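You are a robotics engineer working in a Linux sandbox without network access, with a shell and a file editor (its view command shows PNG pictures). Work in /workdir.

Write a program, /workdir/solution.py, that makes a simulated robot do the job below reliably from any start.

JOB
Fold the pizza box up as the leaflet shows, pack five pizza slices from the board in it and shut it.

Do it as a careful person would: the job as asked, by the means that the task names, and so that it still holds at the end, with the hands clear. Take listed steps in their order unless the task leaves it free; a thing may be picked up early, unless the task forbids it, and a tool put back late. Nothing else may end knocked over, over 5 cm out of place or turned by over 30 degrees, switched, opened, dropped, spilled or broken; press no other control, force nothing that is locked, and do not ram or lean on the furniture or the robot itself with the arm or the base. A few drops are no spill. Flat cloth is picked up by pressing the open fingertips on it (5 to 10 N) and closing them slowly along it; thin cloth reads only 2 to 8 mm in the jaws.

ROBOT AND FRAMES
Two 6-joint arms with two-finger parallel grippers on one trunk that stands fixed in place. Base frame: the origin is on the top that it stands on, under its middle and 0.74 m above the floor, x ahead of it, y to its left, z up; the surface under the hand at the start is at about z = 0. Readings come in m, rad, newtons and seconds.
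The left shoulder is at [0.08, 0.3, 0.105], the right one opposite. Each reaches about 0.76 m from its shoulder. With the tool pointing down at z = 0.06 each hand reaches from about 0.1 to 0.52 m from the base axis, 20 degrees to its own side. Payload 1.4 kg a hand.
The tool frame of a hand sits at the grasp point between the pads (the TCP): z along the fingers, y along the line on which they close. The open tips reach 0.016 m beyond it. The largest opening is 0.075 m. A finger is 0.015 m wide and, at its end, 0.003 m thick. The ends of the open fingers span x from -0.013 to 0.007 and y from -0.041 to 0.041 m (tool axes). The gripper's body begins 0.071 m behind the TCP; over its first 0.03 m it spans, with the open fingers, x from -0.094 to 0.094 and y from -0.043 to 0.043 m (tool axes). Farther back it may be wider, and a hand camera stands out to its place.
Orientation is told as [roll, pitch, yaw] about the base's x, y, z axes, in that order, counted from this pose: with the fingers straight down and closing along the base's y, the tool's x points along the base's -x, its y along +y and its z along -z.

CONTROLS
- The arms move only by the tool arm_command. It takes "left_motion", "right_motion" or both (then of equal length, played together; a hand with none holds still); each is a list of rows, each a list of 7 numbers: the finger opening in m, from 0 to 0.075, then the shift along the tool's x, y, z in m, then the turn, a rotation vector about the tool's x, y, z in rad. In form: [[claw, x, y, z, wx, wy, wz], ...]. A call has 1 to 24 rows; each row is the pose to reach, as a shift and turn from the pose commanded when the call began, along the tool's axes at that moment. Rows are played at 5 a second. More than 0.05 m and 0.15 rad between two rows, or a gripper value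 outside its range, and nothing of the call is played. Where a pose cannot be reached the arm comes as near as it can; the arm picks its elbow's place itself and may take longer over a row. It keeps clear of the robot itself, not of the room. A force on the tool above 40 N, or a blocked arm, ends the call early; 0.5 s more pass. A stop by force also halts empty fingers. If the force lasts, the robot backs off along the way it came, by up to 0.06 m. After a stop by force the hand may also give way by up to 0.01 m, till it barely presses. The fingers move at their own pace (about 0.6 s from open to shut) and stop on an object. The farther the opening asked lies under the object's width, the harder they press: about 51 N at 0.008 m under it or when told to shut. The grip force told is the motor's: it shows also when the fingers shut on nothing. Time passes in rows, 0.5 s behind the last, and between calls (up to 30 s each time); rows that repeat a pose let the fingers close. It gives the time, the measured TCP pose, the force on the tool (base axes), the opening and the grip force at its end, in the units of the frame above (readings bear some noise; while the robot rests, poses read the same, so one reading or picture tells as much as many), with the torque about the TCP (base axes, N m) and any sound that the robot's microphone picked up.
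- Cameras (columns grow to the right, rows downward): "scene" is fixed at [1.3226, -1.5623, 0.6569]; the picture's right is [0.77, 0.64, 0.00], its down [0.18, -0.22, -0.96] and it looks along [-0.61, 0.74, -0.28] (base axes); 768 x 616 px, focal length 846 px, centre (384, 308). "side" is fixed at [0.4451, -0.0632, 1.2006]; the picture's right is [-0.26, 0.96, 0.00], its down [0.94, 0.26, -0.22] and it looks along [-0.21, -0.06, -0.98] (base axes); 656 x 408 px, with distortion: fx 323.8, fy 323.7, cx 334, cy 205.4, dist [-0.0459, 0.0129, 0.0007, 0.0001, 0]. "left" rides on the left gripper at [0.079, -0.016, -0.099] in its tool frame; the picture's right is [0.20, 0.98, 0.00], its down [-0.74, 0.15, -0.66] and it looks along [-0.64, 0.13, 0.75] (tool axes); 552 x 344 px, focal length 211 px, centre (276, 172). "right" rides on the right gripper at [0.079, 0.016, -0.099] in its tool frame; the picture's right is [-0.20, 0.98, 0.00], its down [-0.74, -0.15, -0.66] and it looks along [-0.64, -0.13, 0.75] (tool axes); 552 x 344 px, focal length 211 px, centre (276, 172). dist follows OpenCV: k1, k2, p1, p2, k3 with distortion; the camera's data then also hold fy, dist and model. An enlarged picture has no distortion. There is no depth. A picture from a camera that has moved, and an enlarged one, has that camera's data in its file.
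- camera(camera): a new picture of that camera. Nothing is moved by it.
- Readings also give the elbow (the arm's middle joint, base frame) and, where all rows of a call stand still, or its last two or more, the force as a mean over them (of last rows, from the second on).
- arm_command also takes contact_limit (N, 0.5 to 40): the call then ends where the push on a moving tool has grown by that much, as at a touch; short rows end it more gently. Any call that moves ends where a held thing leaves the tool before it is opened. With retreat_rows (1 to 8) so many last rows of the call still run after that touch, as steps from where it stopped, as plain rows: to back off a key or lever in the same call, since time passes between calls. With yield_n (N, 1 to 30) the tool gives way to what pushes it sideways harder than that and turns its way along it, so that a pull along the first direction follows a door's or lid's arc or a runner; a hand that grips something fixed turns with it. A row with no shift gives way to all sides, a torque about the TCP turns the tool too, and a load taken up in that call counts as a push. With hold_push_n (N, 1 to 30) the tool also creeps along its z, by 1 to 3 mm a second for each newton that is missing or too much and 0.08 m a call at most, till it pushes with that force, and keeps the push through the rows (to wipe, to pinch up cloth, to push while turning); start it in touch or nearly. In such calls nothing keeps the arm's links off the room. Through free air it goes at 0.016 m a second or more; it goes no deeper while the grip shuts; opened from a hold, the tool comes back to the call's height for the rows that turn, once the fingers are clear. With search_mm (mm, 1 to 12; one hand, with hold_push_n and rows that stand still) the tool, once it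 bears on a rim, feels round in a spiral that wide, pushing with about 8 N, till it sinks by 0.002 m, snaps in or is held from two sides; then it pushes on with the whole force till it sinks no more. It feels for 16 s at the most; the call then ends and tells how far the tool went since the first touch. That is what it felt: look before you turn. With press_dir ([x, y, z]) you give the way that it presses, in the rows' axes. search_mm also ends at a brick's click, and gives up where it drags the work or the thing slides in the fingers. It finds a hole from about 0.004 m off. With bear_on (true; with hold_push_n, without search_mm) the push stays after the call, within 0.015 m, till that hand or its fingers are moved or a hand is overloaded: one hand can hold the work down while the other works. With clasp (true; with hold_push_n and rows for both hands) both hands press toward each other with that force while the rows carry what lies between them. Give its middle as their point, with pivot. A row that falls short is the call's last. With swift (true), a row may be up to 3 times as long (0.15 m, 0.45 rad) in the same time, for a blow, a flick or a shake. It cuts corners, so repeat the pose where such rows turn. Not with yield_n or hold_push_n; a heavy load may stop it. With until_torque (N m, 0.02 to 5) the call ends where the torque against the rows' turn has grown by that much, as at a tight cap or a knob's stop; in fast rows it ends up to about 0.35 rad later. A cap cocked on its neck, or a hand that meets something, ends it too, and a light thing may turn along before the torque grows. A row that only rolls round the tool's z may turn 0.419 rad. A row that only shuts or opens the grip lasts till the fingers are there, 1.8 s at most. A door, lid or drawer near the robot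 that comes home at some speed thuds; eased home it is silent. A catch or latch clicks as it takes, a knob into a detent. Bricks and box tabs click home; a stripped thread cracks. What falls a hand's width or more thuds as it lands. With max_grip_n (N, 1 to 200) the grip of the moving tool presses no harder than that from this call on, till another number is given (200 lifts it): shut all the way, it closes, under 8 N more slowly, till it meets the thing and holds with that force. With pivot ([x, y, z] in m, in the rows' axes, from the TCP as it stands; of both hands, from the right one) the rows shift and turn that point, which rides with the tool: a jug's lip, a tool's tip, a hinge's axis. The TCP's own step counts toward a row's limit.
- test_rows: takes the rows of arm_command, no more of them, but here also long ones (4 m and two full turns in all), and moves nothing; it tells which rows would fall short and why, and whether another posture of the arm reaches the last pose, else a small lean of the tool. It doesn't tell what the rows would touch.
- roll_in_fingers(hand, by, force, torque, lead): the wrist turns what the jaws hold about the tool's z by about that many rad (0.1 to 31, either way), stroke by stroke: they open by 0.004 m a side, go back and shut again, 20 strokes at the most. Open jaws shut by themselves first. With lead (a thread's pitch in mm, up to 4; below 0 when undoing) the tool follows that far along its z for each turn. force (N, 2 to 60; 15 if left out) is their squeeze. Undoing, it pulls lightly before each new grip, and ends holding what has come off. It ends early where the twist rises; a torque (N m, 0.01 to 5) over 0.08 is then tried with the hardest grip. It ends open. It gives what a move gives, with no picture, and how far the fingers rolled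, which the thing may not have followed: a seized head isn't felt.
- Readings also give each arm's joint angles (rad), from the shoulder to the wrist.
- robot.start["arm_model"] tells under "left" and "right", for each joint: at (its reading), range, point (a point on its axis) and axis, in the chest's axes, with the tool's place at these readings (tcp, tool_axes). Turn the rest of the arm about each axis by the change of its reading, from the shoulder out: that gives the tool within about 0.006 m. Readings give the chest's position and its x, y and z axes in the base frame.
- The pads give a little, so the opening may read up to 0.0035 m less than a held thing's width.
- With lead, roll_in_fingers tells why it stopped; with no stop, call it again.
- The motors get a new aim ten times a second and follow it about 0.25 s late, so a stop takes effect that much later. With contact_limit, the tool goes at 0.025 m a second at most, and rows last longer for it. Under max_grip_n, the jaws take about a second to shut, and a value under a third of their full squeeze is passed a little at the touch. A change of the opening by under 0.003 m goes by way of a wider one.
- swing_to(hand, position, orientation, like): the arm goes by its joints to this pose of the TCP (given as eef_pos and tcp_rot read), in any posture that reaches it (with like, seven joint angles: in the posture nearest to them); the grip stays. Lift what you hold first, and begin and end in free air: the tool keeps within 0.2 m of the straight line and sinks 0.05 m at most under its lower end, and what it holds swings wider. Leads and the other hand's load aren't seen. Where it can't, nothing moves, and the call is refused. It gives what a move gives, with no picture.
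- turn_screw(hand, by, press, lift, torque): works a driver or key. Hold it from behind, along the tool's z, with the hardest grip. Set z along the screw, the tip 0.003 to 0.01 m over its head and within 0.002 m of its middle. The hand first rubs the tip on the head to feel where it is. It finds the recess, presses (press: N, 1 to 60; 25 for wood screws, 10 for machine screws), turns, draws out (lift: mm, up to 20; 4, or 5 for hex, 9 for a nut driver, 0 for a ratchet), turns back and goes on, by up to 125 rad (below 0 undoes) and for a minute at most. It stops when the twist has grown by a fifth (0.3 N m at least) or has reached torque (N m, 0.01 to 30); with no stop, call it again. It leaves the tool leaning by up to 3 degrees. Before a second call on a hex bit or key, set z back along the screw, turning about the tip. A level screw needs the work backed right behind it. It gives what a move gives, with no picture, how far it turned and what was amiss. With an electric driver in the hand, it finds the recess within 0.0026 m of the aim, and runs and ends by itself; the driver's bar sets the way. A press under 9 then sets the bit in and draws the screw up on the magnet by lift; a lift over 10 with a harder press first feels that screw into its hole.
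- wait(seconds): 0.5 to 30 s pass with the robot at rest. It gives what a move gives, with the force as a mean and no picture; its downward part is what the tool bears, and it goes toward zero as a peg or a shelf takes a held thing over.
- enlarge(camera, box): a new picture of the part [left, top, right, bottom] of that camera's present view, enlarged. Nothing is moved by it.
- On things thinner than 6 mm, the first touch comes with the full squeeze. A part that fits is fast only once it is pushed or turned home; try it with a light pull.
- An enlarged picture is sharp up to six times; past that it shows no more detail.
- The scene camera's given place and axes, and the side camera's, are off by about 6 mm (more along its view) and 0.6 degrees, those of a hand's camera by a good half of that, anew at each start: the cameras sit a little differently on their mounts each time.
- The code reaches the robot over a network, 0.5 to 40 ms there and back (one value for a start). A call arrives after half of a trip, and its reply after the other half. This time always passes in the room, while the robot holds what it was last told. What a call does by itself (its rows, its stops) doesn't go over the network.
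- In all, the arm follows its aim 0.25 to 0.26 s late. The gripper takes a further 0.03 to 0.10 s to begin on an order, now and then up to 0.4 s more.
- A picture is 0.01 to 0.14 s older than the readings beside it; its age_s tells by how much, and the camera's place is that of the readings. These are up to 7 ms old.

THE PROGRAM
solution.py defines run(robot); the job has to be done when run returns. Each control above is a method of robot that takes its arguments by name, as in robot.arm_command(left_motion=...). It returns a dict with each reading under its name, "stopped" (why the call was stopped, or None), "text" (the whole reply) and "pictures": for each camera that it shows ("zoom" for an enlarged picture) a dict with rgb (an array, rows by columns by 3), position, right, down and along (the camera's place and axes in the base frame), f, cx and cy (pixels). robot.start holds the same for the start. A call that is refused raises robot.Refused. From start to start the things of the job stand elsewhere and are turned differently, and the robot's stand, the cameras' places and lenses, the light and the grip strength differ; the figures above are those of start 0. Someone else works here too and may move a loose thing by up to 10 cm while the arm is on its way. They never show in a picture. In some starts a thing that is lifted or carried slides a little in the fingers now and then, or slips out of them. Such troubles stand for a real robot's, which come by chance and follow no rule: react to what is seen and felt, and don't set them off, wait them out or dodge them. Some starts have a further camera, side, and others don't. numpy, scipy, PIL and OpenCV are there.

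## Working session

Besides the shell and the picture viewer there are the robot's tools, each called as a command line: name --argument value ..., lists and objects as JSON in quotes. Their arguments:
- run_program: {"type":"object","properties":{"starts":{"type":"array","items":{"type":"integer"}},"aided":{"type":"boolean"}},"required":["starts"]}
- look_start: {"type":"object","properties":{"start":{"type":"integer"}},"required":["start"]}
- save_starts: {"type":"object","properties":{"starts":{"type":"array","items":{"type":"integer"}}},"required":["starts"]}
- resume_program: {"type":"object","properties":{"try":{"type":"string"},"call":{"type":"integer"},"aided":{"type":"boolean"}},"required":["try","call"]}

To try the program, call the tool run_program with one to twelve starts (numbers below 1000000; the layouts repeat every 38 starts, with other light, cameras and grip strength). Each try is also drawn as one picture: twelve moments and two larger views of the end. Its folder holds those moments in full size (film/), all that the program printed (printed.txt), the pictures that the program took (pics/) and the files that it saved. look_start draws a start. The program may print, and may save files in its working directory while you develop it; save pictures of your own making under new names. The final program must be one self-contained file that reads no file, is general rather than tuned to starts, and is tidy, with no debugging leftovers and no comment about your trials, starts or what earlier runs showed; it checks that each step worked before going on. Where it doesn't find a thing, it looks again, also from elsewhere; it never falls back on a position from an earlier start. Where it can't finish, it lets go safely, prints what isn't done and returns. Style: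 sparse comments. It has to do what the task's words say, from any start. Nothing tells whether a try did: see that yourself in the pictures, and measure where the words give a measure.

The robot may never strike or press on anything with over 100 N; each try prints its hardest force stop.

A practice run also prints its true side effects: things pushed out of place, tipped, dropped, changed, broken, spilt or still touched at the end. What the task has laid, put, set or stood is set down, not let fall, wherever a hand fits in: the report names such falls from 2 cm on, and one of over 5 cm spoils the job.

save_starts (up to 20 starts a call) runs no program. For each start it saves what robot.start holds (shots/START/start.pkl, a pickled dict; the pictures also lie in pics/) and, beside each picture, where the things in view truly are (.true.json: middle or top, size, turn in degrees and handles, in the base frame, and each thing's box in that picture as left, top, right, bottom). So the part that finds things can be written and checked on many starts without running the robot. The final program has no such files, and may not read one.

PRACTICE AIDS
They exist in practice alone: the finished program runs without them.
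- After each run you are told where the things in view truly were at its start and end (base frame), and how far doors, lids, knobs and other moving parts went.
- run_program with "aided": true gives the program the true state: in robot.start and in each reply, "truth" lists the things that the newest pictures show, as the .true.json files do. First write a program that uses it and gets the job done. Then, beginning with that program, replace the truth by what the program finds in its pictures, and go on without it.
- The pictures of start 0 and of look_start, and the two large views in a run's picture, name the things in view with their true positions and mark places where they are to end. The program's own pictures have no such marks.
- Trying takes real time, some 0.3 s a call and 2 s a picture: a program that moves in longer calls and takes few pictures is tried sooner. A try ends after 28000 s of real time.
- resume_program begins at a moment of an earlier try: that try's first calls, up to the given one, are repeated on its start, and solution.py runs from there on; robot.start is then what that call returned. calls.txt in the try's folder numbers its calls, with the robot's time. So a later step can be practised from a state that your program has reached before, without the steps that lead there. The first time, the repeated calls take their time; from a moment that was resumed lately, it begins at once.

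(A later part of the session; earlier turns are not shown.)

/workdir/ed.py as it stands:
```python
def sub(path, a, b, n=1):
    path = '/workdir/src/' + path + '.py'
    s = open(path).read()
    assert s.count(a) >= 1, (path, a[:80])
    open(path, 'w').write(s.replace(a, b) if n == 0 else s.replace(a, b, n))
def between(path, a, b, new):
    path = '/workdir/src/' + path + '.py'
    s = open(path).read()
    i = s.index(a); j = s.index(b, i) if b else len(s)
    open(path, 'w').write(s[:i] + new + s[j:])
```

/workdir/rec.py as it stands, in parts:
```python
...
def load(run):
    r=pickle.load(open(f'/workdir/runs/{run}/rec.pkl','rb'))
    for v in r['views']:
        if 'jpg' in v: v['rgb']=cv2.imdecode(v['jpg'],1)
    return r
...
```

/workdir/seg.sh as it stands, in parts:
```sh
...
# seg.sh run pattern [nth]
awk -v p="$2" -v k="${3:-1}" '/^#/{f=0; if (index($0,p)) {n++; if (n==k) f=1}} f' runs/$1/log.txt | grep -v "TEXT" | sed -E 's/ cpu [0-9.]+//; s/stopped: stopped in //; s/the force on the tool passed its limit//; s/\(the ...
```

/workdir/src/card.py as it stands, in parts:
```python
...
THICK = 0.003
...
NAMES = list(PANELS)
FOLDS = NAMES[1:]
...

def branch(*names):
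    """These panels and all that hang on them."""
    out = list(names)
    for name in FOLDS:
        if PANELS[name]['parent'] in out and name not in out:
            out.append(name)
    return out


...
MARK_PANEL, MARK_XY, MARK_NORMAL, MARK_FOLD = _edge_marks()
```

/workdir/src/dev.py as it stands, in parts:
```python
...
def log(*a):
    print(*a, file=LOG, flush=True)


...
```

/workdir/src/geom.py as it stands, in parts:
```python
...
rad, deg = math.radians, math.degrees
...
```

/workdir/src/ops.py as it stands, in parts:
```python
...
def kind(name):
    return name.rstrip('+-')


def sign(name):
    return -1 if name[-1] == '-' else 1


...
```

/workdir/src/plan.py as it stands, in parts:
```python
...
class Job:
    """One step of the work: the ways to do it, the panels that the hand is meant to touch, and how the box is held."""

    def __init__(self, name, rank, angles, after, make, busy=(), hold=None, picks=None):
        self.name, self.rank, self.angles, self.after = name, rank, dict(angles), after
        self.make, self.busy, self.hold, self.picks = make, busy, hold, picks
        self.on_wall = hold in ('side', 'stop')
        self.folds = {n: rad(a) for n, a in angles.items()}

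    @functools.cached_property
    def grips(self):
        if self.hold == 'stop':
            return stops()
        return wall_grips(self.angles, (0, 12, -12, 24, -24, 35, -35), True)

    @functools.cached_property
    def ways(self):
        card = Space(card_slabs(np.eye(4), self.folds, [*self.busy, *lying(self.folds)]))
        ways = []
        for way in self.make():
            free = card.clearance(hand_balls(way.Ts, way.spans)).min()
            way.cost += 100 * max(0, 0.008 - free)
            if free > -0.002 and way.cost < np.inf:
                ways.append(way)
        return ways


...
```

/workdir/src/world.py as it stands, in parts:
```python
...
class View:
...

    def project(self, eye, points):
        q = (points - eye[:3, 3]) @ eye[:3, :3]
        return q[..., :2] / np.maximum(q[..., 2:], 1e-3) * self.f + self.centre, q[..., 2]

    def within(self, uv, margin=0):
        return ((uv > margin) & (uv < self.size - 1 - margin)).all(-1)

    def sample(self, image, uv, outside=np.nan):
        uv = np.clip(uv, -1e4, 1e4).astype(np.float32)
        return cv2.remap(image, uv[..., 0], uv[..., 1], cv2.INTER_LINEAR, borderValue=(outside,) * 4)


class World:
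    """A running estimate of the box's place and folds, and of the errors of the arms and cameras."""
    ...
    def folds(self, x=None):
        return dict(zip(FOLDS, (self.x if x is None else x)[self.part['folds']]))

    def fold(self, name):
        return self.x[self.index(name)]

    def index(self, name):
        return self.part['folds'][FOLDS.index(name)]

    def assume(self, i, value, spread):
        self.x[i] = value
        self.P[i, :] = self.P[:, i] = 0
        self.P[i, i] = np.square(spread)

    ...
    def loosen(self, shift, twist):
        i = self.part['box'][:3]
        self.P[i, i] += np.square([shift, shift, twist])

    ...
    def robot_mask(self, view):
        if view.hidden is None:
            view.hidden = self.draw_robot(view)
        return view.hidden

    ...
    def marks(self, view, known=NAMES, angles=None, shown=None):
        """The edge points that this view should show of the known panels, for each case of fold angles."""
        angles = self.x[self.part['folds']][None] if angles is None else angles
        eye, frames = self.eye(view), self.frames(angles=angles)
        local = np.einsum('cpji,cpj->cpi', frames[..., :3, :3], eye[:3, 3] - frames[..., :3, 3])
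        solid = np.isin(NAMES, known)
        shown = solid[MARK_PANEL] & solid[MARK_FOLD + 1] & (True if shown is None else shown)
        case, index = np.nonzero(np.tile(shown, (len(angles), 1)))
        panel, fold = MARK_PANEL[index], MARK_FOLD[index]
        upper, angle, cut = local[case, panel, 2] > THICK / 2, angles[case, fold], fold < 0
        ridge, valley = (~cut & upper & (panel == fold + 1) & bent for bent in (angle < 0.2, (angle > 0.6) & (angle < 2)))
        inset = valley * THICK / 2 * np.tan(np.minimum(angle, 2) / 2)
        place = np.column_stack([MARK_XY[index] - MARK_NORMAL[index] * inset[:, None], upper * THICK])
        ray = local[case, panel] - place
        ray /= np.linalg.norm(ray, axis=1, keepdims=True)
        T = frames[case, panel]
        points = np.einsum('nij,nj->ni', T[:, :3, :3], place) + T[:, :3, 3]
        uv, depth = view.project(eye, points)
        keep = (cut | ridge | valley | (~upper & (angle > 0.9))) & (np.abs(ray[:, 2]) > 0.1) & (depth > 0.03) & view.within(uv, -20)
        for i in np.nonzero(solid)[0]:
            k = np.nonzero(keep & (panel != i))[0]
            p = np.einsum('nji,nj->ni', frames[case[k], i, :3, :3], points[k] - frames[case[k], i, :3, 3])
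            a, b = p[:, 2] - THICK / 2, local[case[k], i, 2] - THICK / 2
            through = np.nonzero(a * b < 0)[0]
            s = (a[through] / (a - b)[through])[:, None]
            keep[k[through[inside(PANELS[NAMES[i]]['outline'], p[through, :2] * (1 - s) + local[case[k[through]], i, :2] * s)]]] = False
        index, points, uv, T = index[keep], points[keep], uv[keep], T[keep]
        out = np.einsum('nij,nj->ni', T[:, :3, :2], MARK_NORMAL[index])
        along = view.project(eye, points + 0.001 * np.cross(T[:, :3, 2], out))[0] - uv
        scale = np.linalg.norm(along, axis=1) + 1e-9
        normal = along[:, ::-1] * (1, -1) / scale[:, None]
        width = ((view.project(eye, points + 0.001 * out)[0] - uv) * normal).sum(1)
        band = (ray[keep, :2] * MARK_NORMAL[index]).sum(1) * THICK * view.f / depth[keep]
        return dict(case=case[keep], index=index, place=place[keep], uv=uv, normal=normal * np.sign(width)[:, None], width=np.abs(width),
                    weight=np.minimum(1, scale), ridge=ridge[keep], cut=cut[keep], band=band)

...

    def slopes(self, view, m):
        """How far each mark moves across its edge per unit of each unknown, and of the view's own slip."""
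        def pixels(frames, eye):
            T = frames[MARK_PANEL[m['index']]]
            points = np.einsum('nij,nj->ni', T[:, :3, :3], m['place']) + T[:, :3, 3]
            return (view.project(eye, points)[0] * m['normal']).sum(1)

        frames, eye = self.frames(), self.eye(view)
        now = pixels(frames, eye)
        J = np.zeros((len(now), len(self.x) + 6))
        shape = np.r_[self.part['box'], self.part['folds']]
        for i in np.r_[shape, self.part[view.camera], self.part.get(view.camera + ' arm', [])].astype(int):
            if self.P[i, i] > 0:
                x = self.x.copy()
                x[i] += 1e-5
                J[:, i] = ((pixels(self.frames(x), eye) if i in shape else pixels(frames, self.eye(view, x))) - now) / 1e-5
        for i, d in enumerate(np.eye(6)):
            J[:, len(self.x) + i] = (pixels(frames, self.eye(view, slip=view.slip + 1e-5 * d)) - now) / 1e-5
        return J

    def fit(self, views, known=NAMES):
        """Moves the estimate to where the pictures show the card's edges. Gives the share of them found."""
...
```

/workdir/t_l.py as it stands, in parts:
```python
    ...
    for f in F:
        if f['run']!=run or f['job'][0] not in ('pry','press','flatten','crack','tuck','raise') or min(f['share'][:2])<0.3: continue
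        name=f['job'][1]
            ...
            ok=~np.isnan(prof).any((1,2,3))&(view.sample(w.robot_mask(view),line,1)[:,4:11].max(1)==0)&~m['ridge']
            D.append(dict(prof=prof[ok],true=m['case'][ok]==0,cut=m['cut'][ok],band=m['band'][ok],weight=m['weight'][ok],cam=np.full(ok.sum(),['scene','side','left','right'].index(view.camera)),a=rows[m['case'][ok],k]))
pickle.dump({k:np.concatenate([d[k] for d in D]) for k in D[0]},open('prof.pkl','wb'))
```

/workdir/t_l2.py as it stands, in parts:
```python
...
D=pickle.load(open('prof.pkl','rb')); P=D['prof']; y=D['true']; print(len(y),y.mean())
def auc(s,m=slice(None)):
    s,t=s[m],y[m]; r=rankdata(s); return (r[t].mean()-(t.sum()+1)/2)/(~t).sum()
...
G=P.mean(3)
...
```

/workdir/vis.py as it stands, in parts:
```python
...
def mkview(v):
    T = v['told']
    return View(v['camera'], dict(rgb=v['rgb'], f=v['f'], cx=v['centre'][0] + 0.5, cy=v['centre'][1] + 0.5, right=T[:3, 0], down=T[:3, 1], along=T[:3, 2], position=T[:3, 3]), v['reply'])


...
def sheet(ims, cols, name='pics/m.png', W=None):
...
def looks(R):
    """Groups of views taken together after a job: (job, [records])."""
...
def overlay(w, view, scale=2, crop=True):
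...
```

```bash
cd /workdir; python3 - <<'EOF'
from ed import *
sub('world','''    def project(self, eye, points):''','''    @functools.cached_property
    def gradient(self):
        return np.dstack(np.gradient(cv2.GaussianBlur(self.gray, (0, 0), 0.8))[::-1])

    def project(self, eye, points):''')
sub('world','''        uv = np.clip(uv, -1e4, 1e4).astype(np.float32)
        return cv2.remap(image, uv[..., 0], uv[..., 1], cv2.INTER_LINEAR, borderValue=(outside,) * 4)
''','''        uv = np.clip(uv, -1e4, 1e4).astype(np.float32)
        return np.concatenate([cv2.remap(image, part, None, cv2.INTER_LINEAR, borderValue=(outside,) * 4)
                               for part in np.array_split(uv, 1 + len(uv) // 30000)])
''')
sub('world','''    def slopes(self, view, m):''','''    def odds(self, view, m, reach=1):
        """The log odds that each mark has an edge within so many pixels; zero where it can't be seen."""
        if not len(m['uv']):
            return np.zeros(0)
        steps = np.arange(-reach, reach + 1)
        line = m['uv'][:, None] + m['normal'][:, None] * steps[:, None]
        g, n = view.sample(view.gradient, line), m['normal'][:, None]
        across, along = (g * n).sum(2), g[..., 0] * n[..., 1] - g[..., 1] * n[..., 0]
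        sharp = np.maximum(-across, 0.7 * across) / (np.abs(along) + 0.02) * (1 - 0.3 * (steps / reach) ** 2)
        odds = np.clip(1.7 * np.log(sharp.max(1) + 1e-3) - 1.1 - 0.1 * reach, -2, 2)
        seen = view.sample(self.robot_mask(view), line, 1).max(1) == 0
        return np.nan_to_num(odds) * seen * m['weight'] * ~m['ridge']

    def agreement(self, views, known=NAMES):
        """For each panel, the summed log odds of its edges."""
        return sum(np.bincount(MARK_PANEL[m['index']], self.odds(view, m), len(NAMES)) for view in views for m in [self.marks(view, known)])

    def read(self, views, names, cases, prior, known):
        """Sets these folds to the case that suits the pictures best. Gives how sure that is, from 0 to 1."""
        angles = np.tile(self.x[self.part['folds']], (len(cases), 1))
        angles[:, [FOLDS.index(name) for name in names]] = cases
        moving = np.isin(MARK_PANEL, [NAMES.index(name) for name in branch(*names)]) & (MARK_FOLD != FOLDS.index(names[0]))
        thin = 1 if len(names) == 1 else 3
        score = np.zeros(len(cases))
        for view in views:
            m = self.marks(view, known, angles, moving & (np.arange(len(moving)) % thin == 0))
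            score += np.bincount(m['case'], self.odds(view, m, thin), len(cases))
        belief = 0.35 * score + prior
        best = np.argmax(belief)
        belief = np.exp(belief - belief[best])
        near = np.abs(np.cumsum(cases - cases[best], 1)).max(1) < 0.1 * thin ** 0.5
        self.assume([self.index(name) for name in names], cases[best], 0.025 * thin)
        self.last = score, best
        return belief[near].sum() / belief.sum() * np.clip(score[best] / 12, 0, 1)

    def slopes(self, view, m):''')
open('/workdir/src/sight.py','a').write('''

CHAINS = [('front', 'rim', 'inner'), ('back', 'lid')] + [(name,) for name in FOLDS if name[-1] in '+-' or name == 'flap']


def fold_cases(names):
    if len(names) == 1:
        return np.radians(np.arange(-1.5, 120, 1.5))[:, None]
    if len(names) == 2:
        return np.radians([(back, lid) for back in range(0, 97, 6) for lid in range(-6, 102, 2)])
    return np.radians([(front, min(curl, 82), max(0, curl - 82)) for front in range(0, 95, 3) for curl in range(0, 186, 4)])


def study(world, views, likely, doubtful):
    """Finds the box in the views and reads the doubtful folds, given the likely angles of each.
    Gives the share of the edges found, and how sure each chain of folds is."""
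    chains = [names for names in CHAINS if set(names) & set(doubtful)]
    known = [name for name in NAMES if name not in branch(*sum(chains, ()))]
    world.fit(views, known)
    odds = dict(zip(NAMES, world.agreement(views, known)))
    chains = [names for names in CHAINS if names in chains or sum(odds[name] for name in names) < -12]
    sure = {}
    for k, names in enumerate(chains):
        cases = fold_cases(names)
        off = np.min([np.abs(np.cumsum(cases - [folds[name] for name in names], 1)).max(1) for folds in likely], 0)
        sure[names] = world.read(views, names, cases, -np.minimum(off / 0.2, 5), [name for name in NAMES if name not in branch(*sum(chains[k + 1:], ()))])
    return world.fit(views), sure
''')
EOF
cat > t_e.py <<'EOF'
"""Evaluates study() on recorded looks."""
from vis import *
cams=sys.argv[1]; res=[]
for run in sys.argv[2:]:
    R=rec.load(run); w=World(R['start']); t=time.time(); prev=dict.fromkeys(FOLDS,0.)
    for i,(job,g) in enumerate(looks(R)):
        T=g[-1]['truth']['folds']; seen=set().union(*[v['truth']['seen'] for v in g])
        w.x,w.P=g[0]['x'].copy(),g[0]['P'].copy(); w.loosen(0.008,0.04); n=job[1]
        for k in FOLDS: w.assume(w.index(k),w.fold(k),0.03*(abs(w.fold(k))>0.02))
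        doubt={'box':[],'slice':[],'lid':['lid']}.get(n,[n])+(['side'+n[-1]] if kind(n) in('ear','heel') else [])+(['ear+','ear-','side+','side-'] if job[0]=='lock' else [])
        vs=[mkview(v) for v in g if cams=='all' or v['camera']!='side']
        share,sure=study(w,vs,[prev,w.folds()],doubt)
        for names,s in sure.items():
            if set(names)&seen:
                e=np.cumsum([deg(w.fold(k))-T[k] for k in names])[[0,-1]]; err=e[np.argmax(np.abs(e))]
                res.append((names[0],s,err))
                if abs(err)>6: print(run,i,job,names,'sure %.2f'%s,'share %.2f'%share,'est',[round(deg(w.fold(k))) for k in names],'true',[round(T[k]) for k in names],'score %.0f'%w.last[0].max(),'' if set(names)&set(doubt) else 'EXTRA')
        prev={k:rad(T.get(k,0)) for k in FOLDS}
    print(run,round(time.time()-t),flush=True)
for k in sorted({kind(r[0]) for r in res}):
    a=np.array([r[1:] for r in res if kind(r[0])==k]); ok=a[:,0]>0.8
    print(k,len(a),'sure',ok.sum(),'bad&sure',(np.abs(a[ok,1])>6).sum(),'bad&unsure',(np.abs(a[~ok,1])>6).sum(),'median',np.round(np.median(a[ok,1]),1),'mad',np.round(np.median(np.abs(a[ok,1])),1))
EOF
export OMP_NUM_THREADS=1; python3 t_e.py no 045_start39 045_start41 045_start43 045_start52 045_start90; for n in 13 19 10 18; do echo -n "$n: "; tail -n1 f$n.txt; done
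```

```text
045_start39 18 ('lock', 'front') ('front', 'rim', 'inner') sure 0.99 share 0.55 est [98, 77, 98] true [90, 82, 97] score 1 
045_start39 18 ('lock', 'front') ('ear+',) sure 0.12 share 0.55 est [79] true [90] score 1 
045_start39 41 ('pack4', 'slice') ('heel-',) sure 0.00 share 0.46 est [95] true [88] score -11 EXTRA
045_start39 42 ('shut', 'lid') ('back', 'lid') sure 1.00 share 0.50 est [86, 91] true [21, 89] score -2 
045_start39 42 ('shut', 'lid') ('side+',) sure 0.00 share 0.50 est [100] true [90] score -2 EXTRA
045_start39 43 ('shut', 'lid') ('front', 'rim', 'inner') sure 0.68 share 0.52 est [88, 85, 57] true [90, 82, 97] score 0 EXTRA
045_start39 39
045_start41 11 ('crack', 'heel-') ('heel-',) sure 0.05 share 0.63 est [52] true [45] score 1 
045_start41 16 ('raise', 'front') ('front', 'rim', 'inner') sure 0.76 share 0.54 est [43, 2, -2] true [30, 22, 3] score 21 
045_start41 17 ('lock', 'front') ('ear-',) sure 0.00 share 0.51 est [84] true [90] score -1 
045_start41 19 ('pry', 'wing-') ('ear+',) sure 0.46 share 0.33 est [73] true [90] score -36 EXTRA
045_start41 37 ('pack2', 'slice') ('heel-',) sure 0.55 share 0.41 est [100] true [87] score 8 EXTRA
045_start41 40 ('shut', 'lid') ('back', 'lid') sure 1.00 share 0.45 est [89, 91] true [20, 91] score 3 
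045_start41 40 ('shut', 'lid') ('ear-',) sure 0.34 share 0.45 est [78] true [90] score 3 EXTRA
045_start41 41 ('shut', 'lid') ('front', 'rim', 'inner') sure 0.91 share 0.55 est [92, 87, 98] true [89, 85, 94] score 0 EXTRA
045_start41 46
045_start43 4 ('pry', 'side+') ('side+',) sure 0.92 share 0.68 est [60] true [34] score 11 
045_start43 17 ('raise', 'front') ('front', 'rim', 'inner') sure 1.00 share 0.49 est [24, 84, 101] true [31, 21, 3] score 31 
045_start43 18 ('lock', 'front') ('ear+',) sure 0.00 share 0.52 est [66] true [119] score 7 
045_start43 19 ('lock', 'front') ('ear+',) sure 0.01 share 0.61 est [79] true [72] score 25 
045_start43 20 ('raise', 'front') ('heel+',) sure 0.00 share 0.48 est [73] true [88] score -3 EXTRA
045_start43 21 ('raise', 'front') ('heel+',) sure 0.78 share 0.51 est [70] true [88] score 9 EXTRA
045_start43 23 ('lock', 'front') ('ear+',) sure 0.00 share 0.56 est [63] true [132] score -2 
045_start43 23 ('lock', 'front') ('ear-',) sure 0.00 share 0.56 est [88] true [96] score -2 
045_start43 24 ('drag', 'box') ('front', 'rim', 'inner') sure 0.00 share 0.21 est [54, 0, 0] true [49, 60, 3] score 11 EXTRA
045_start43 24 ('drag', 'box') ('side+',) sure 0.00 share 0.21 est [115] true [69] score 11 EXTRA
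045_start43 24 ('drag', 'box') ('ear-',) sure 0.00 share 0.21 est [-2] true [76] score 11 EXTRA
045_start43 24 ('drag', 'box') ('heel-',) sure 0.00 share 0.21 est [111] true [90] score 11 EXTRA
045_start43 25 ('drag', 'box') ('ear+',) sure 0.00 share 0.37 est [89] true [76] score 0 EXTRA
045_start43 25 ('drag', 'box') ('heel+',) sure 0.00 share 0.37 est [-1] true [87] score 0 EXTRA
045_start43 52 ('shut', 'lid') ('back', 'lid') sure 0.00 share 0.43 est [98, 8] true [13, 7] score 11 
045_start43 53 ('drag', 'box') ('wing+',) sure 1.00 share 0.50 est [60] true [53] score 0 EXTRA
045_start43 53 ('drag', 'box') ('ear-',) sure 0.00 share 0.50 est [96] true [73] score 0 EXTRA
045_start43 54 ('raise', 'front') ('front', 'rim', 'inner') sure 0.00 share 0.13 est [0, 82, 42] true [14, 67, 3] score 0 
045_start43 54 ('raise', 'front') ('back', 'lid') sure 0.00 share 0.13 est [78, -4] true [46, 75] score 0 EXTRA
045_start43 54 ('raise', 'front') ('side+',) sure 0.00 share 0.13 est [39] true [65] score 0 EXTRA
045_start43 54 ('raise', 'front') ('heel+',) sure 0.00 share 0.13 est [119] true [88] score 0 EXTRA
045_start43 54 ('raise', 'front') ('wing+',) sure 0.00 share 0.13 est [12] true [-14] score 0 EXTRA
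045_start43 76
045_start52 21 ('raise', 'front') ('front', 'rim', 'inner') sure 0.42 share 0.58 est [25, 83, 105] true [28, 29, 2] score 37 
045_start52 22 ('lock', 'front') ('ear+',) sure 0.07 share 0.61 est [80] true [90] score 2 
045_start52 23 ('pry', 'wing+') ('ear+',) sure 0.00 share 0.61 est [78] true [90] score 8 EXTRA
045_start52 23 ('pry', 'wing+') ('ear-',) sure 0.37 share 0.61 est [57] true [90] score 8 EXTRA
045_start52 24 ('pry', 'wing+') ('ear+',) sure 0.00 share 0.63 est [78] true [90] score 75 EXTRA
045_start52 25 ('pry', 'wing-') ('ear+',) sure 0.00 share 0.62 est [81] true [90] score 75 EXTRA
045_start52 26 ('pry', 'wing-') ('ear+',) sure 0.02 share 0.60 est [81] true [90] score 87 EXTRA
045_start52 27 ('press', 'wing-') ('ear+',) sure 0.00 share 0.64 est [80] true [90] score 70 EXTRA
045_start52 28 ('flatten', 'wing-') ('ear+',) sure 0.00 share 0.61 est [81] true [90] score 45 EXTRA
045_start52 29 ('flatten', 'wing-') ('ear-',) sure 0.17 share 0.58 est [62] true [90] score 31 EXTRA
045_start52 35 ('press', 'flap') ('flap',) sure 0.00 share 0.40 est [53] true [47] score -21 
045_start52 45 ('shut', 'lid') ('back', 'lid') sure 0.00 share 0.51 est [87, 17] true [20, 16] score 0 
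045_start52 45 ('shut', 'lid') ('side+',) sure 0.00 share 0.51 est [100] true [89] score 0 EXTRA
045_start52 46 ('shut', 'lid') ('front', 'rim', 'inner') sure 0.00 share 0.51 est [33, 80, 48] true [90, 78, 101] score 0 EXTRA
045_start52 46 ('shut', 'lid') ('back', 'lid') sure 0.47 share 0.51 est [81, 39] true [20, 40] score 0 
045_start52 46 ('shut', 'lid') ('side+',) sure 0.00 share 0.51 est [82] true [89] score 0 EXTRA
045_start52 47 ('shut', 'lid') ('front', 'rim', 'inner') sure 0.00 share 0.49 est [88, 76, 0] true [90, 78, 101] score 0 EXTRA
045_start52 53
045_start90 16 ('crack', 'heel-') ('heel-',) sure 0.00 share 0.64 est [94] true [88] score -0 
045_start90 20 ('raise', 'front') ('front', 'rim', 'inner') sure 0.87 share 0.60 est [22, 84, 103] true [32, 21, 3] score 49 
045_start90 21 ('lock', 'front') ('front', 'rim', 'inner') sure 0.67 share 0.50 est [97, 82, 96] true [89, 89, 90] score 0 
045_start90 21 ('lock', 'front') ('ear+',) sure 0.66 share 0.50 est [80] true [90] score 0 
045_start90 22 ('pry', 'wing+') ('side+',) sure 0.00 share 0.61 est [71] true [90] score 103 EXTRA
045_start90 22 ('pry', 'wing+') ('heel+',) sure 0.00 share 0.61 est [0] true [92] score 103 EXTRA
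045_start90 31 ('pry', 'flap') ('front', 'rim', 'inner') sure 0.00 share 0.37 est [72, 89, 78] true [89, 88, 91] score 0 EXTRA
045_start90 31 ('pry', 'flap') ('back', 'lid') sure 0.00 share 0.37 est [4, 4] true [0, 0] score 0 EXTRA
045_start90 31 ('pry', 'flap') ('flap',) sure 0.00 share 0.37 est [30] true [51] score 0 
045_start90 32 ('press', 'flap') ('flap',) sure 1.00 share 0.43 est [89] true [63] score 0 
045_start90 39 ('pack3', 'slice') ('front', 'rim', 'inner') sure 0.00 share 0.45 est [51, 82, 22] true [89, 87, 92] score -37 EXTRA
045_start90 41 ('pack4', 'slice') ('front', 'rim', 'inner') sure 0.02 share 0.42 est [95, 34, -2] true [89, 87, 92] score 1 EXTRA
045_start90 42 ('shut', 'lid') ('front', 'rim', 'inner') sure 0.00 share 0.47 est [86, 77, -3] true [89, 87, 93] score -18 EXTRA
045_start90 42 ('shut', 'lid') ('back', 'lid') sure 0.00 share 0.47 est [92, 16] true [18, 20] score -18 
045_start90 42 ('shut', 'lid') ('side+',) sure 0.00 share 0.47 est [100] true [89] score -18 EXTRA
045_start90 43 ('drag', 'box') ('front', 'rim', 'inner') sure 0.00 share 0.16 est [78, 12, 0] true [89, 88, 91] score 0 EXTRA
045_start90 43 ('drag', 'box') ('back', 'lid') sure 0.00 share 0.16 est [24, 8] true [88, 88] score 0 EXTRA
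045_start90 43 ('drag', 'box') ('flap',) sure 0.00 share 0.16 est [-2] true [12] score 0 EXTRA
045_start90 43 ('drag', 'box') ('ear+',) sure 0.00 share 0.16 est [42] true [90] score 0 EXTRA
045_start90 43 ('drag', 'box') ('side-',) sure 0.48 share 0.16 est [42] true [89] score 0 EXTRA
045_start90 43 ('drag', 'box') ('wing-',) sure 0.00 share 0.16 est [-2] true [90] score 0 EXTRA
045_start90 54
back 21 sure 11 bad&sure 2 bad&unsure 7 median -0.7 mad 1.3
ear 55 sure 13 bad&sure 0 bad&unsure 22 median 0.5 mad 0.5
flap 22 sure 17 bad&sure 1 bad&unsure 3 median 0.5 mad 0.6
front 37 sure 21 bad&sure 4 bad&unsure 13 median 0.7 mad 1.9
heel 28 sure 7 bad&sure 0 bad&unsure 10 median 0.1 mad 0.4
side 101 sure 78 bad&sure 1 bad&unsure 8 median -0.0 mad 0.5
wing 45 sure 34 bad&sure 1 bad&unsure 2 median 0.0 mad 0.5
13: SNAG no place for the box [('lock', 'front')]
19: SNAG no place for the box [('lock', 'front')]
10: SNAG no place for the box [('pack3', 'slice')]
18: SNAG no place for the box [('pack1', 'slice')]
```

```bash
cd /workdir; cat > t_e1.py <<'EOF'
from vis import *
ims=[]
for arg in sys.argv[1:]:
    run,i=arg.split(':'); i=int(i)
    R=rec.load(run); w=World(R['start']); L=looks(R); job,g=L[i]; T=L[i-1][1][-1]['truth']['folds']; prev={k:rad(T.get(k,0)) for k in FOLDS}
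    w.x,w.P=g[0]['x'].copy(),g[0]['P'].copy(); w.loosen(0.008,0.04); n=job[1]
    for k in FOLDS: w.assume(w.index(k),w.fold(k),0.03*(abs(w.fold(k))>0.02))
    doubt={'box':[],'slice':[],'lid':['lid']}.get(n,[n])+(['side'+n[-1]] if kind(n) in('ear','heel') else [])
    vs=[mkview(v) for v in g if v['camera']!='side']; x0=w.x.copy()
    print(study(w,vs,[prev,w.folds()],doubt),(w.x-x0)[:3]*1e3)
    ims+=[overlay(w,v) for v in vs]
sheet(ims,4)
EOF
python3 t_e1.py 045_start43:4 045_start90:32 045_start90:31 045_start41:11 045_start90:16 045_start52:45
```

```text
(np.float64(0.6811890601768247), {('side+',): np.float64(0.9167129888733164)}) [ -5.   -0.8 -27.3]
(np.float64(0.42505131609611657), {('front', 'rim', 'inner'): np.float64(0.25908980257779907), ('flap',): np.float64(0.9999999998154903), ('wing+',): np.float64(0.0), ('heel-',): np.float64(0.0), ('wing-',): np.float64(0.0)}) [ -7.1 -20.4 -10.9]
(np.float64(0.36899613635206713), {('front', 'rim', 'inner'): np.float64(0.0), ('back', 'lid'): np.float64(0.0), ('flap',): np.float64(0.0), ('heel+',): np.float64(0.4889862177500984), ('wing+',): np.float64(0.0), ('heel-',): np.float64(0.0), ('wing-',): np.float64(0.0)}) [-0.5 -7.2  8.1]
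(np.float64(0.6297207640501595), {('side-',): np.float64(0.6281043195770694), ('heel-',): np.float64(0.046487452515483974)}) [ -0.4   0.8 -13.5]
(np.float64(0.6414858652831863), {('side-',): np.float64(0.9999999999758001), ('heel-',): np.float64(0.0)}) [ 1.2 -0.3 -3.8]
(np.float64(0.5104113038907486), {('front', 'rim', 'inner'): np.float64(0.0), ('back', 'lid'): np.float64(0.0), ('side+',): np.float64(0.0030566264552914905), ('ear+',): np.float64(0.0732604525254888), ('heel+',): np.float64(0.0), ('side-',): np.float64(0.0), ('heel-',): np.float64(0.02174051332915374)}) [ 1.  -0.1 64.1]
```

View /workdir/pics/m.png

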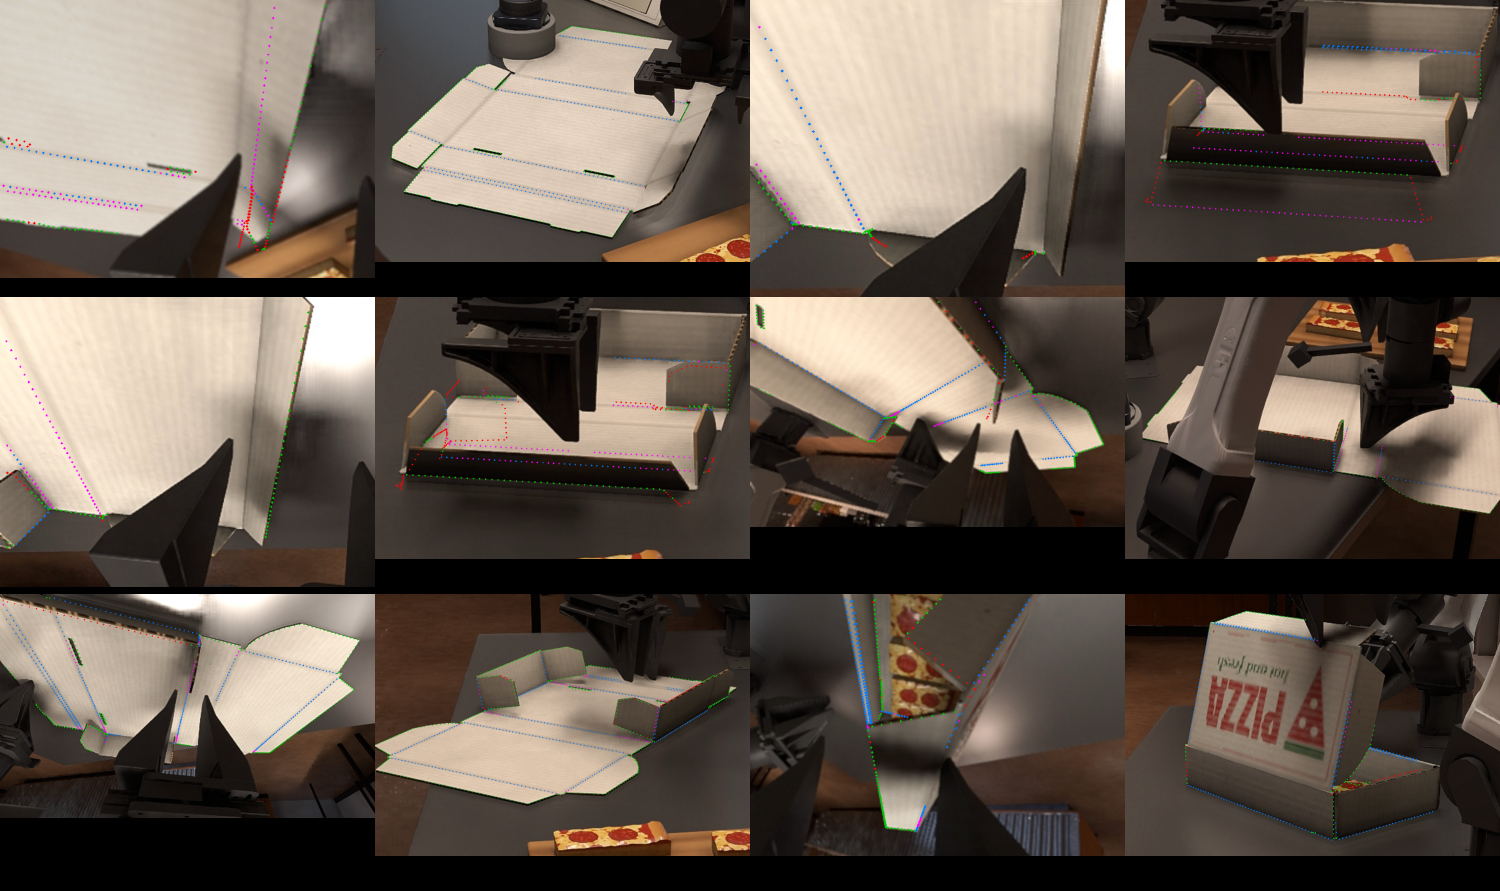

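```bash
cd /workdir; grep -c "BAD CHECK" runs/04[45]*/log.txt | tr '\n' ' ' | sed 's/runs\///g; s/\/log.txt//g'; echo; grep -h "box moved\|slice moved" runs/04[0-5]*/log.txt | sort | uniq -c; grep -h -B1 "BAD CHECK" runs/045*/log.txt | grep check | head -12; grep -il "someone\|moved by" runs/04[45]*/*.txt | head -3
python3 - <<'EOF'
from ed import *
sub('world','''        keep = (cut | ridge | valley | (~upper & (angle > 0.9))) & (np.abs(ray[:, 2]) > 0.1) & (depth > 0.03) & view.within(uv, -20)
''','''        facing = (ray[:, :2] * MARK_NORMAL[index]).sum(1)
        keep = (cut | ridge | valley | (~upper & (angle > 0.9))) & (depth > 0.03) & view.within(uv, -20)
        keep &= (np.abs(ray[:, 2]) > 0.1) | (cut & (facing > 0.3))
''')
sub('world',"        band = (ray[keep, :2] * MARK_NORMAL[index]).sum(1) * THICK * view.f / depth[keep]\n",
"""        band = facing[keep] * THICK * view.f / depth[keep]
        far = view.project(eye, points + T[:, :3, 2] * (THICK - 2 * place[keep, 2:]))[0] - uv
        normal *= np.sign(np.where(band > 0.5, (far * normal).sum(1), width))[:, None]
""")
sub('world',"normal=normal * np.sign(width)[:, None]","normal=normal")
sub('world',"        solid = np.isin(NAMES, known)\n","        solid = np.isin(NAMES, known) & ~np.isin(NAMES, enclosed(self.folds()))\n")
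sub('world',"        self.last = score, best\n        return belief[near].sum() / belief.sum() * np.clip(score[best] / 12, 0, 1)",
"        self.last = score[best]\n        return belief[near].sum() / belief.sum() * np.clip(score[best] / 15, 0, 1)")
sub('card','def branch(','''def locked(folds):
    return folds['front'] > rad(80) and folds['rim'] + folds['inner'] > rad(165)


def enclosed(folds):
    return ['ear+', 'ear-'] * int(locked(folds))


def branch(''')
between('sight',"    return np.radians([(front, min",None,'''    return np.radians([(front, min(curl, 82), max(0, curl - 82)) for front in range(0, 95, 3)
                       for curl in range(0, 186 if front > 84 else 132, 4)])


def settle(world, views, known=NAMES):
    """Fits the box to the views, leaving out those that don't agree with it. Gives the ones that do."""
    before = world.x.copy(), world.P.copy()
    while views:
        world.fit(views, known)
        merit = [world.merit(view, known) for view in views]
        if min(merit) > 0:
            break
        world.x, world.P = before[0].copy(), before[1].copy()
        for view in views:
            view.slip = np.zeros(6)
        views = [view for view, m in zip(views, merit) if m > min(merit)]
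    return views


def study(world, views, likely, doubtful):
    """Finds the box in the views and reads the doubtful folds, given sets of likely angles.
    Gives how sure each chain of folds is, or None if the box wasn't found."""
    chains = [names for names in CHAINS if set(names) & set(doubtful)]
    known = [name for name in NAMES if name not in branch(*sum(chains, ()))]
    good = settle(world, views, known)
    if not good:
        return None
    odds, sure = dict(zip(NAMES, world.agreement(good, known))), {}
    todo = [names for names in CHAINS if names in chains or sum(odds[name] for name in names) < -12]
    for k, names in enumerate(todo):
        if names[0] in enclosed(world.folds()):
            world.assume(world.index(names[0]), rad(90), 0)
            continue
        cases, before = fold_cases(names), (world.x.copy(), world.P.copy())
        off = np.min([np.abs(np.cumsum(cases - [folds[name] for name in names], 1)).max(1) for folds in likely], 0)
        unread = branch(*sum((later for later in todo[k + 1:] if later in chains), ()))
        sure[names] = world.read(good, names, cases, -np.minimum(off / 0.2, 5), [name for name in NAMES if name not in unread])
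        world.scores[names] = world.last
        if names not in chains and sure[names] < 0.9:
            world.x, world.P = before
    if todo:
        world.fit(good)
    return sure
''')
sub('world','''    def agreement(self''','''    scores = {}

    def merit(self, view, known=NAMES):
        """Above zero if the view bears the estimate out."""
        m = self.marks(view, known)
        odds = self.odds(view, m)
        return (odds - 0.2 * np.abs(odds)).sum() - 8

    def agreement(self''')
EOF
cat > t_e.py <<'EOF'
"""Evaluates study() on recorded looks."""
from vis import *
cams=sys.argv[1]; res=[]; lost=[]; N=0
for run in sys.argv[2:]:
    R=rec.load(run); w=World(R['start']); t=time.time(); prev=dict.fromkeys(FOLDS,0.)
    for i,(job,g) in enumerate(looks(R)):
        T=g[-1]['truth']['folds']; seen=set().union(*[v['truth']['seen'] for v in g]); N+=1
        w.x,w.P=g[0]['x'].copy(),g[0]['P'].copy(); w.loosen(0.008,0.04); n=job[1]
        for k in FOLDS: w.assume(w.index(k),w.fold(k),0.03*(abs(w.fold(k))>0.02))
        if locked(w.folds()):
            for k in('back','lid'): w.assume(w.index(k),w.fold(k),0.06)
        doubt={'box':[],'slice':[],'lid':['lid']}.get(n,[n])+(['side'+n[-1]] if kind(n) in('ear','heel') else [])+(['ear+','ear-','side+','side-'] if job[0]=='lock' else [])
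        vs=[mkview(v) for v in g if cams=='all' or v['camera']!='side']
        sure=study(w,vs,[prev,w.folds()],doubt)
        if sure is None: lost.append((run[-2:],i,job[0]))
        for names,s in (sure or {}).items():
            if set(names)&seen and (set(names)&set(doubt) or s>0.9):
                e=np.cumsum([(deg(w.fold(k))-T[k])*(k!='back' or k in seen) for k in names])[[0,-1]]; err=e[np.argmax(np.abs(e))]
                res.append((names[0],s,err))
                if abs(err)>6 and s>0.5: print(run[-2:],i,job,names[0],'sure %.2f'%s,'est',[round(deg(w.fold(k))) for k in names],'true',[round(T[k]) for k in names],'score %.0f'%w.scores[names],'' if set(names)&set(doubt) else 'EXTRA')
        prev={k:rad(T.get(k,0)) for k in FOLDS}
print('lost',len(lost),'of',N,lost)
for k in sorted({kind(r[0]) for r in res}):
    a=np.array([r[1:] for r in res if kind(r[0])==k]); ok=a[:,0]>0.8
    print(k,len(a),'sure',ok.sum(),'bad&sure',(np.abs(a[ok,1])>6).sum(),'bad&unsure',(np.abs(a[~ok,1])>6).sum(),'median',np.round(np.median(a[ok,1]),1),'mad',np.round(np.median(np.abs(a[ok,1])),1))
EOF
export OMP_NUM_THREADS=1; (python3 t_e.py no 045_start39 045_start41 045_start43 > e1.txt &  python3 t_e.py no 045_start52 045_start90 045_start49 > e2.txt; wait); cat e1.txt e2.txt | sed "s/'//g"
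```

```text
044_start38:0 044_start39:0 044_start42:0 044_start43:0 044_start44:0 044_start49:0 044_start52:1 044_start77:0 044_start81:0 044_start82:0 044_start87:0 044_start90:0 045_start39:0 045_start41:0 045_start43:1 045_start45:0 045_start49:0 045_start52:0 045_start54:0 045_start77:0 045_start87:0 045_start90:0 
      2 SNAG box moved
   check 0.26 moved [0. 0.] err [ 7.3 16.1]
39 18 (lock, front) front sure 0.63 est [98, 75, 74] true [90, 82, 97] score 42 
39 24 (press, flap) flap sure 0.99 est [89] true [81] score 74 
39 33 (flatten, wing+) wing+ sure 0.98 est [86] true [94] score 60 
lost 13 of 141 [(39, 36, raise), (39, 42, shut), (39, 43, shut), (41, 18, drag), (41, 40, shut), (41, 41, shut), (43, 20, raise), (43, 21, raise), (43, 24, drag), (43, 25, drag), (43, 52, shut), (43, 53, drag), (43, 54, raise)]
back 4 sure 4 bad&sure 0 bad&unsure 0 median -0.6 mad 0.6
ear 19 sure 9 bad&sure 0 bad&unsure 5 median 0.5 mad 0.5
flap 11 sure 11 bad&sure 1 bad&unsure 0 median -0.4 mad 0.8
front 13 sure 10 bad&sure 0 bad&unsure 1 median -0.5 mad 2.0
heel 9 sure 5 bad&sure 0 bad&unsure 0 median 0.1 mad 0.2
side 48 sure 40 bad&sure 0 bad&unsure 0 median -0.3 mad 0.6
wing 24 sure 15 bad&sure 1 bad&unsure 1 median -0.3 mad 0.9
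52 22 (lock, front) front sure 0.61 est [97, 76, 97] true [90, 80, 99] score 78 
52 34 (pry, flap) flap sure 0.67 est [22] true [35] score 86 
52 35 (press, flap) flap sure 0.99 est [22] true [47] score 84 
52 45 (shut, lid) back sure 0.67 est [87, 82] true [20, 16] score 25 
90 21 (lock, front) front sure 0.57 est [100, 74, 89] true [89, 89, 90] score 75 
49 25 (press, wing+) wing+ sure 1.00 est [86] true [79] score 31 
49 32 (flatten, wing-) wing- sure 0.81 est [83] true [96] score 21 
lost 4 of 138 [(52, 46, shut), (52, 47, shut), (90, 42, shut), (90, 43, drag)]
back 10 sure 9 bad&sure 0 bad&unsure 1 median -0.0 mad 0.2
ear 9 sure 8 bad&sure 0 bad&unsure 0 median -0.4 mad 0.6
flap 11 sure 10 bad&sure 1 bad&unsure 1 median -0.2 mad 0.7
front 10 sure 8 bad&sure 0 bad&unsure 2 median 0.4 mad 1.2
heel 9 sure 5 bad&sure 0 bad&unsure 0 median 0.3 mad 0.6
side 57 sure 54 bad&sure 0 bad&unsure 1 median -0.0 mad 0.4
wing 23 sure 21 bad&sure 2 bad&unsure 1 median -0.2 mad 1.3
```

```bash
cd /workdir; python3 - <<'EOF'
s=open('t_e1.py').read()
s=s.replace("    doubt=","    if locked(w.folds()):\n        for k in('back','lid'): w.assume(w.index(k),w.fold(k),0.06)\n    doubt=").replace("print(study(w,vs,[prev,w.folds()],doubt),(w.x-x0)[:3]*1e3)","study(w,vs,[prev,w.folds()],doubt); print(job,(w.x-x0)[:3]*1e3,[round(w.merit(v)) for v in vs],{k:round(deg(w.fold(k))) for k in ('back','lid',n) if k in FOLDS})")
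open('t_e1.py','w').write(s)
EOF
python3 t_e1.py 045_start39:24 045_start39:33 045_start52:35 045_start49:25 045_start49:32 045_start39:36
```

```text
('press', 'flap') [-0.8  3.3 -9.8] [27, 293] {'back': 0, 'lid': 0, 'flap': 89}
('flatten', 'wing+') [  2.6  -3.4 -10.5] [112, 354] {'back': 0, 'lid': 0, 'wing+': 86}
('press', 'flap') [  0.6  -5.5 -21.5] [-238, 165] {'back': 0, 'lid': 0, 'flap': 22}
('press', 'wing+') [-3.8  0.9 24.5] [32, 91] {'back': 0, 'lid': -2, 'wing+': 86}
('flatten', 'wing-') [ 4.   7.2 11.6] [107, 198] {'back': 1, 'lid': 0, 'wing-': 83}
('raise', 'lid') [0. 0. 0.] [49, -781] {'back': 20, 'lid': 0}
```

View /workdir/pics/m.png

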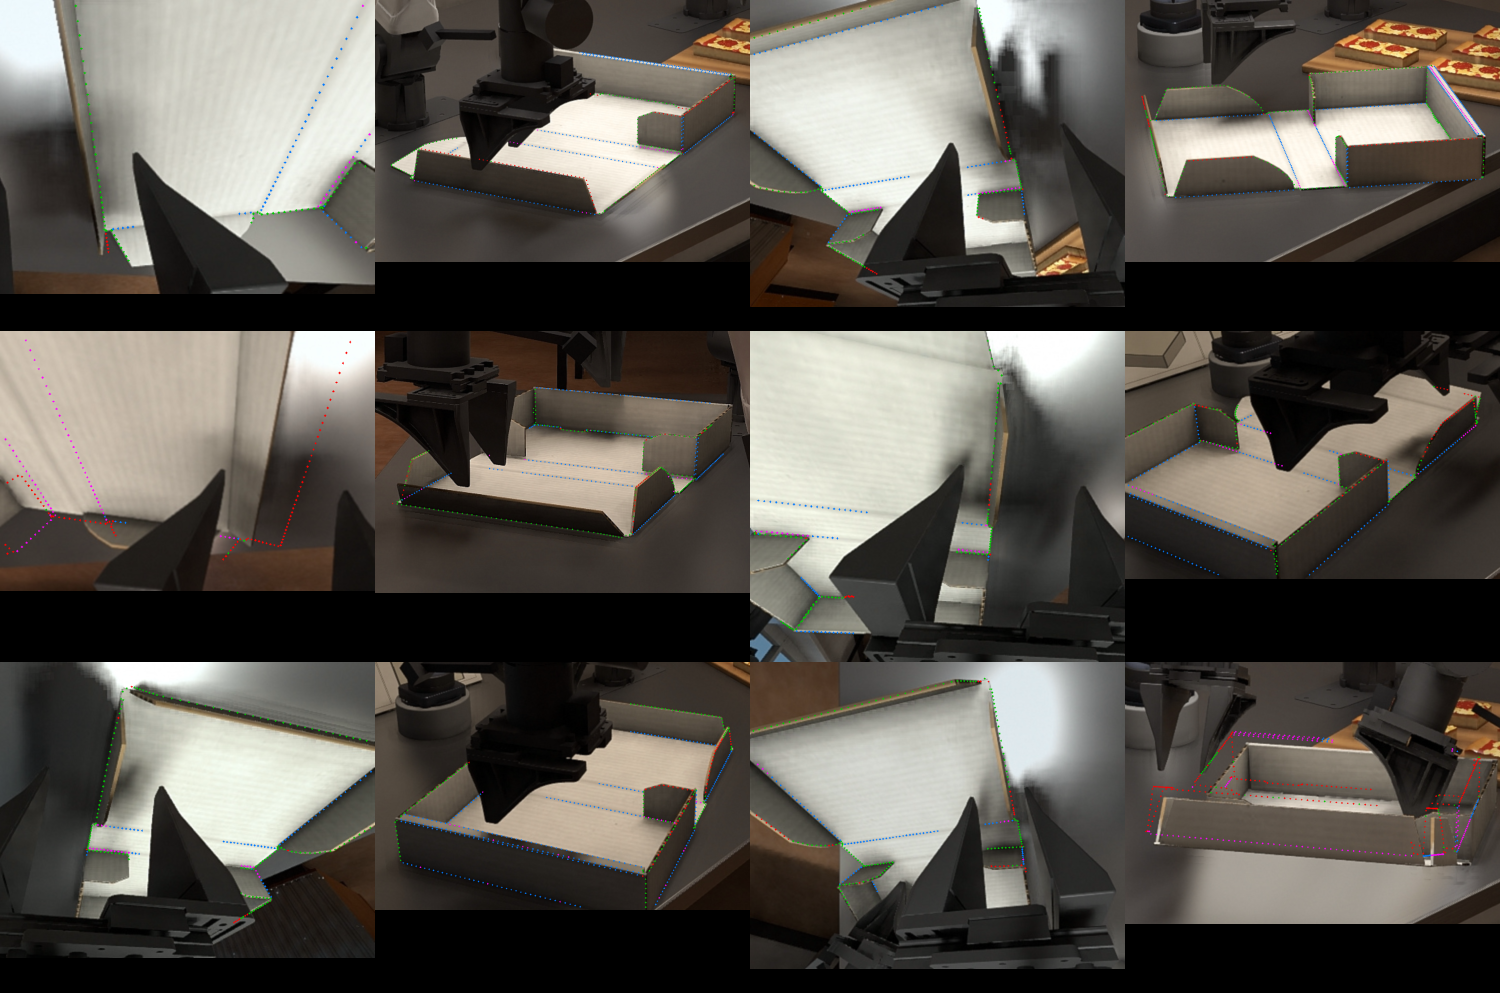

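```bash
cd /workdir; export OMP_NUM_THREADS=1; sed -i "s/not in ('pry','press','flatten','crack','tuck','raise')/not in ('pry','press','flatten','crack','tuck','raise')/; s/a=rows\[m\['case'\]\[ok\],k\]/wing=np.full(ok.sum(),kind(name) in('wing','flap'))/" t_l.py; python3 t_l.py; cat > t_l3.py <<'EOF'
exec(open('t_l2.py').read().split('for r in')[0])
W=(P[...,0]-P[...,2]).mean(1); L=G.mean(1); b=D['band']; n=np.arange(len(b))
def at(A,o): return ndimage.map_coordinates(A,[n,np.clip(7+o,0,14)],order=1)
mid,near,far=at(W,b/2),at(W,-2.5+0*b),at(W,b+2.5)
for lo,hi in((0.7,1.5),(1.5,2.5),(2.5,9)):
  sel=D['cut']&(b>lo)&(b<hi)
  for name,s in dict(mid=mid,vs_near=mid-near,vs_min=mid-np.minimum(near,far),vs_max=mid-np.maximum(near,far),vs_mean=mid-(near+far)/2).items():
    edges=np.r_[-9,np.arange(-0.04,0.25,0.04),9]
    a=np.histogram(s[sel&y],edges)[0]/(y&sel).sum(); c=np.histogram(s[sel&~y],edges)[0]/(~y&sel).sum(); print(lo,name.ljust(8),'%.2f'%auc(s,sel),np.log((a+1e-3)/(c+1e-3)),sel.sum())
print(edges)
EOF
python3 t_l3.py
```

```text
78548 0.1670443550440495
0.7 mid      0.76 [-2.41 -1.27 -0.63 -0.37 -0.93 -0.49 -1.2  -0.95  1.51] 8925
0.7 vs_near  0.82 [ 0.28 -1.67 -1.    2.41  2.55  3.19  3.4   3.38  3.14] 8925
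0.7 vs_min   0.95 [ 0.11 -3.12 -1.71  1.43  2.2   2.47  3.02  3.27  3.45] 8925
0.7 vs_max   0.79 [-0.02 -1.71 -0.45  3.07  3.41  3.57  4.07  4.16  4.51] 8925
0.7 vs_mean  0.89 [-1.09 -1.7  -0.89  2.08  2.81  3.49  3.32  4.02  4.9 ] 8925
1.5 mid      0.88 [-1.82 -1.88 -0.87 -2.03 -1.42 -1.83 -1.64 -1.12  1.39] 13371
1.5 vs_near  0.89 [ 0.48 -2.6  -1.86  1.66  2.22  3.02  3.09  3.38  3.71] 13371
1.5 vs_min   0.96 [ 0.85 -3.6  -2.95  0.25  1.67  2.2   3.07  3.18  3.9 ] 13371
1.5 vs_max   0.88 [ 0.13 -2.63 -1.24  2.38  2.71  3.11  3.31  3.45  4.08] 13371
1.5 vs_mean  0.93 [ 0.08 -2.84 -2.25  1.4   2.43  2.85  3.03  3.15  4.24] 13371
2.5 mid      0.93 [-1.62 -1.52 -1.87 -2.4  -1.96 -1.91 -2.33 -1.47  1.31] 18710
2.5 vs_near  0.89 [ 0.62 -2.93 -2.56  0.39  1.51  1.9   2.35  3.32  4.55] 18710
2.5 vs_min   0.96 [ 0.62 -2.69 -3.4  -0.26  1.13  1.47  1.79  2.62  4.64] 18710
2.5 vs_max   0.89 [ 0.18 -3.2  -2.09  1.32  2.15  2.47  2.94  3.52  4.83] 18710
2.5 vs_mean  0.92 [ 0.16 -2.83 -2.65  0.55  1.33  2.13  2.38  3.24  4.88] 18710
[-9.   -0.04  0.    0.04  0.08  0.12  0.16  0.2   0.24  9.  ]
```

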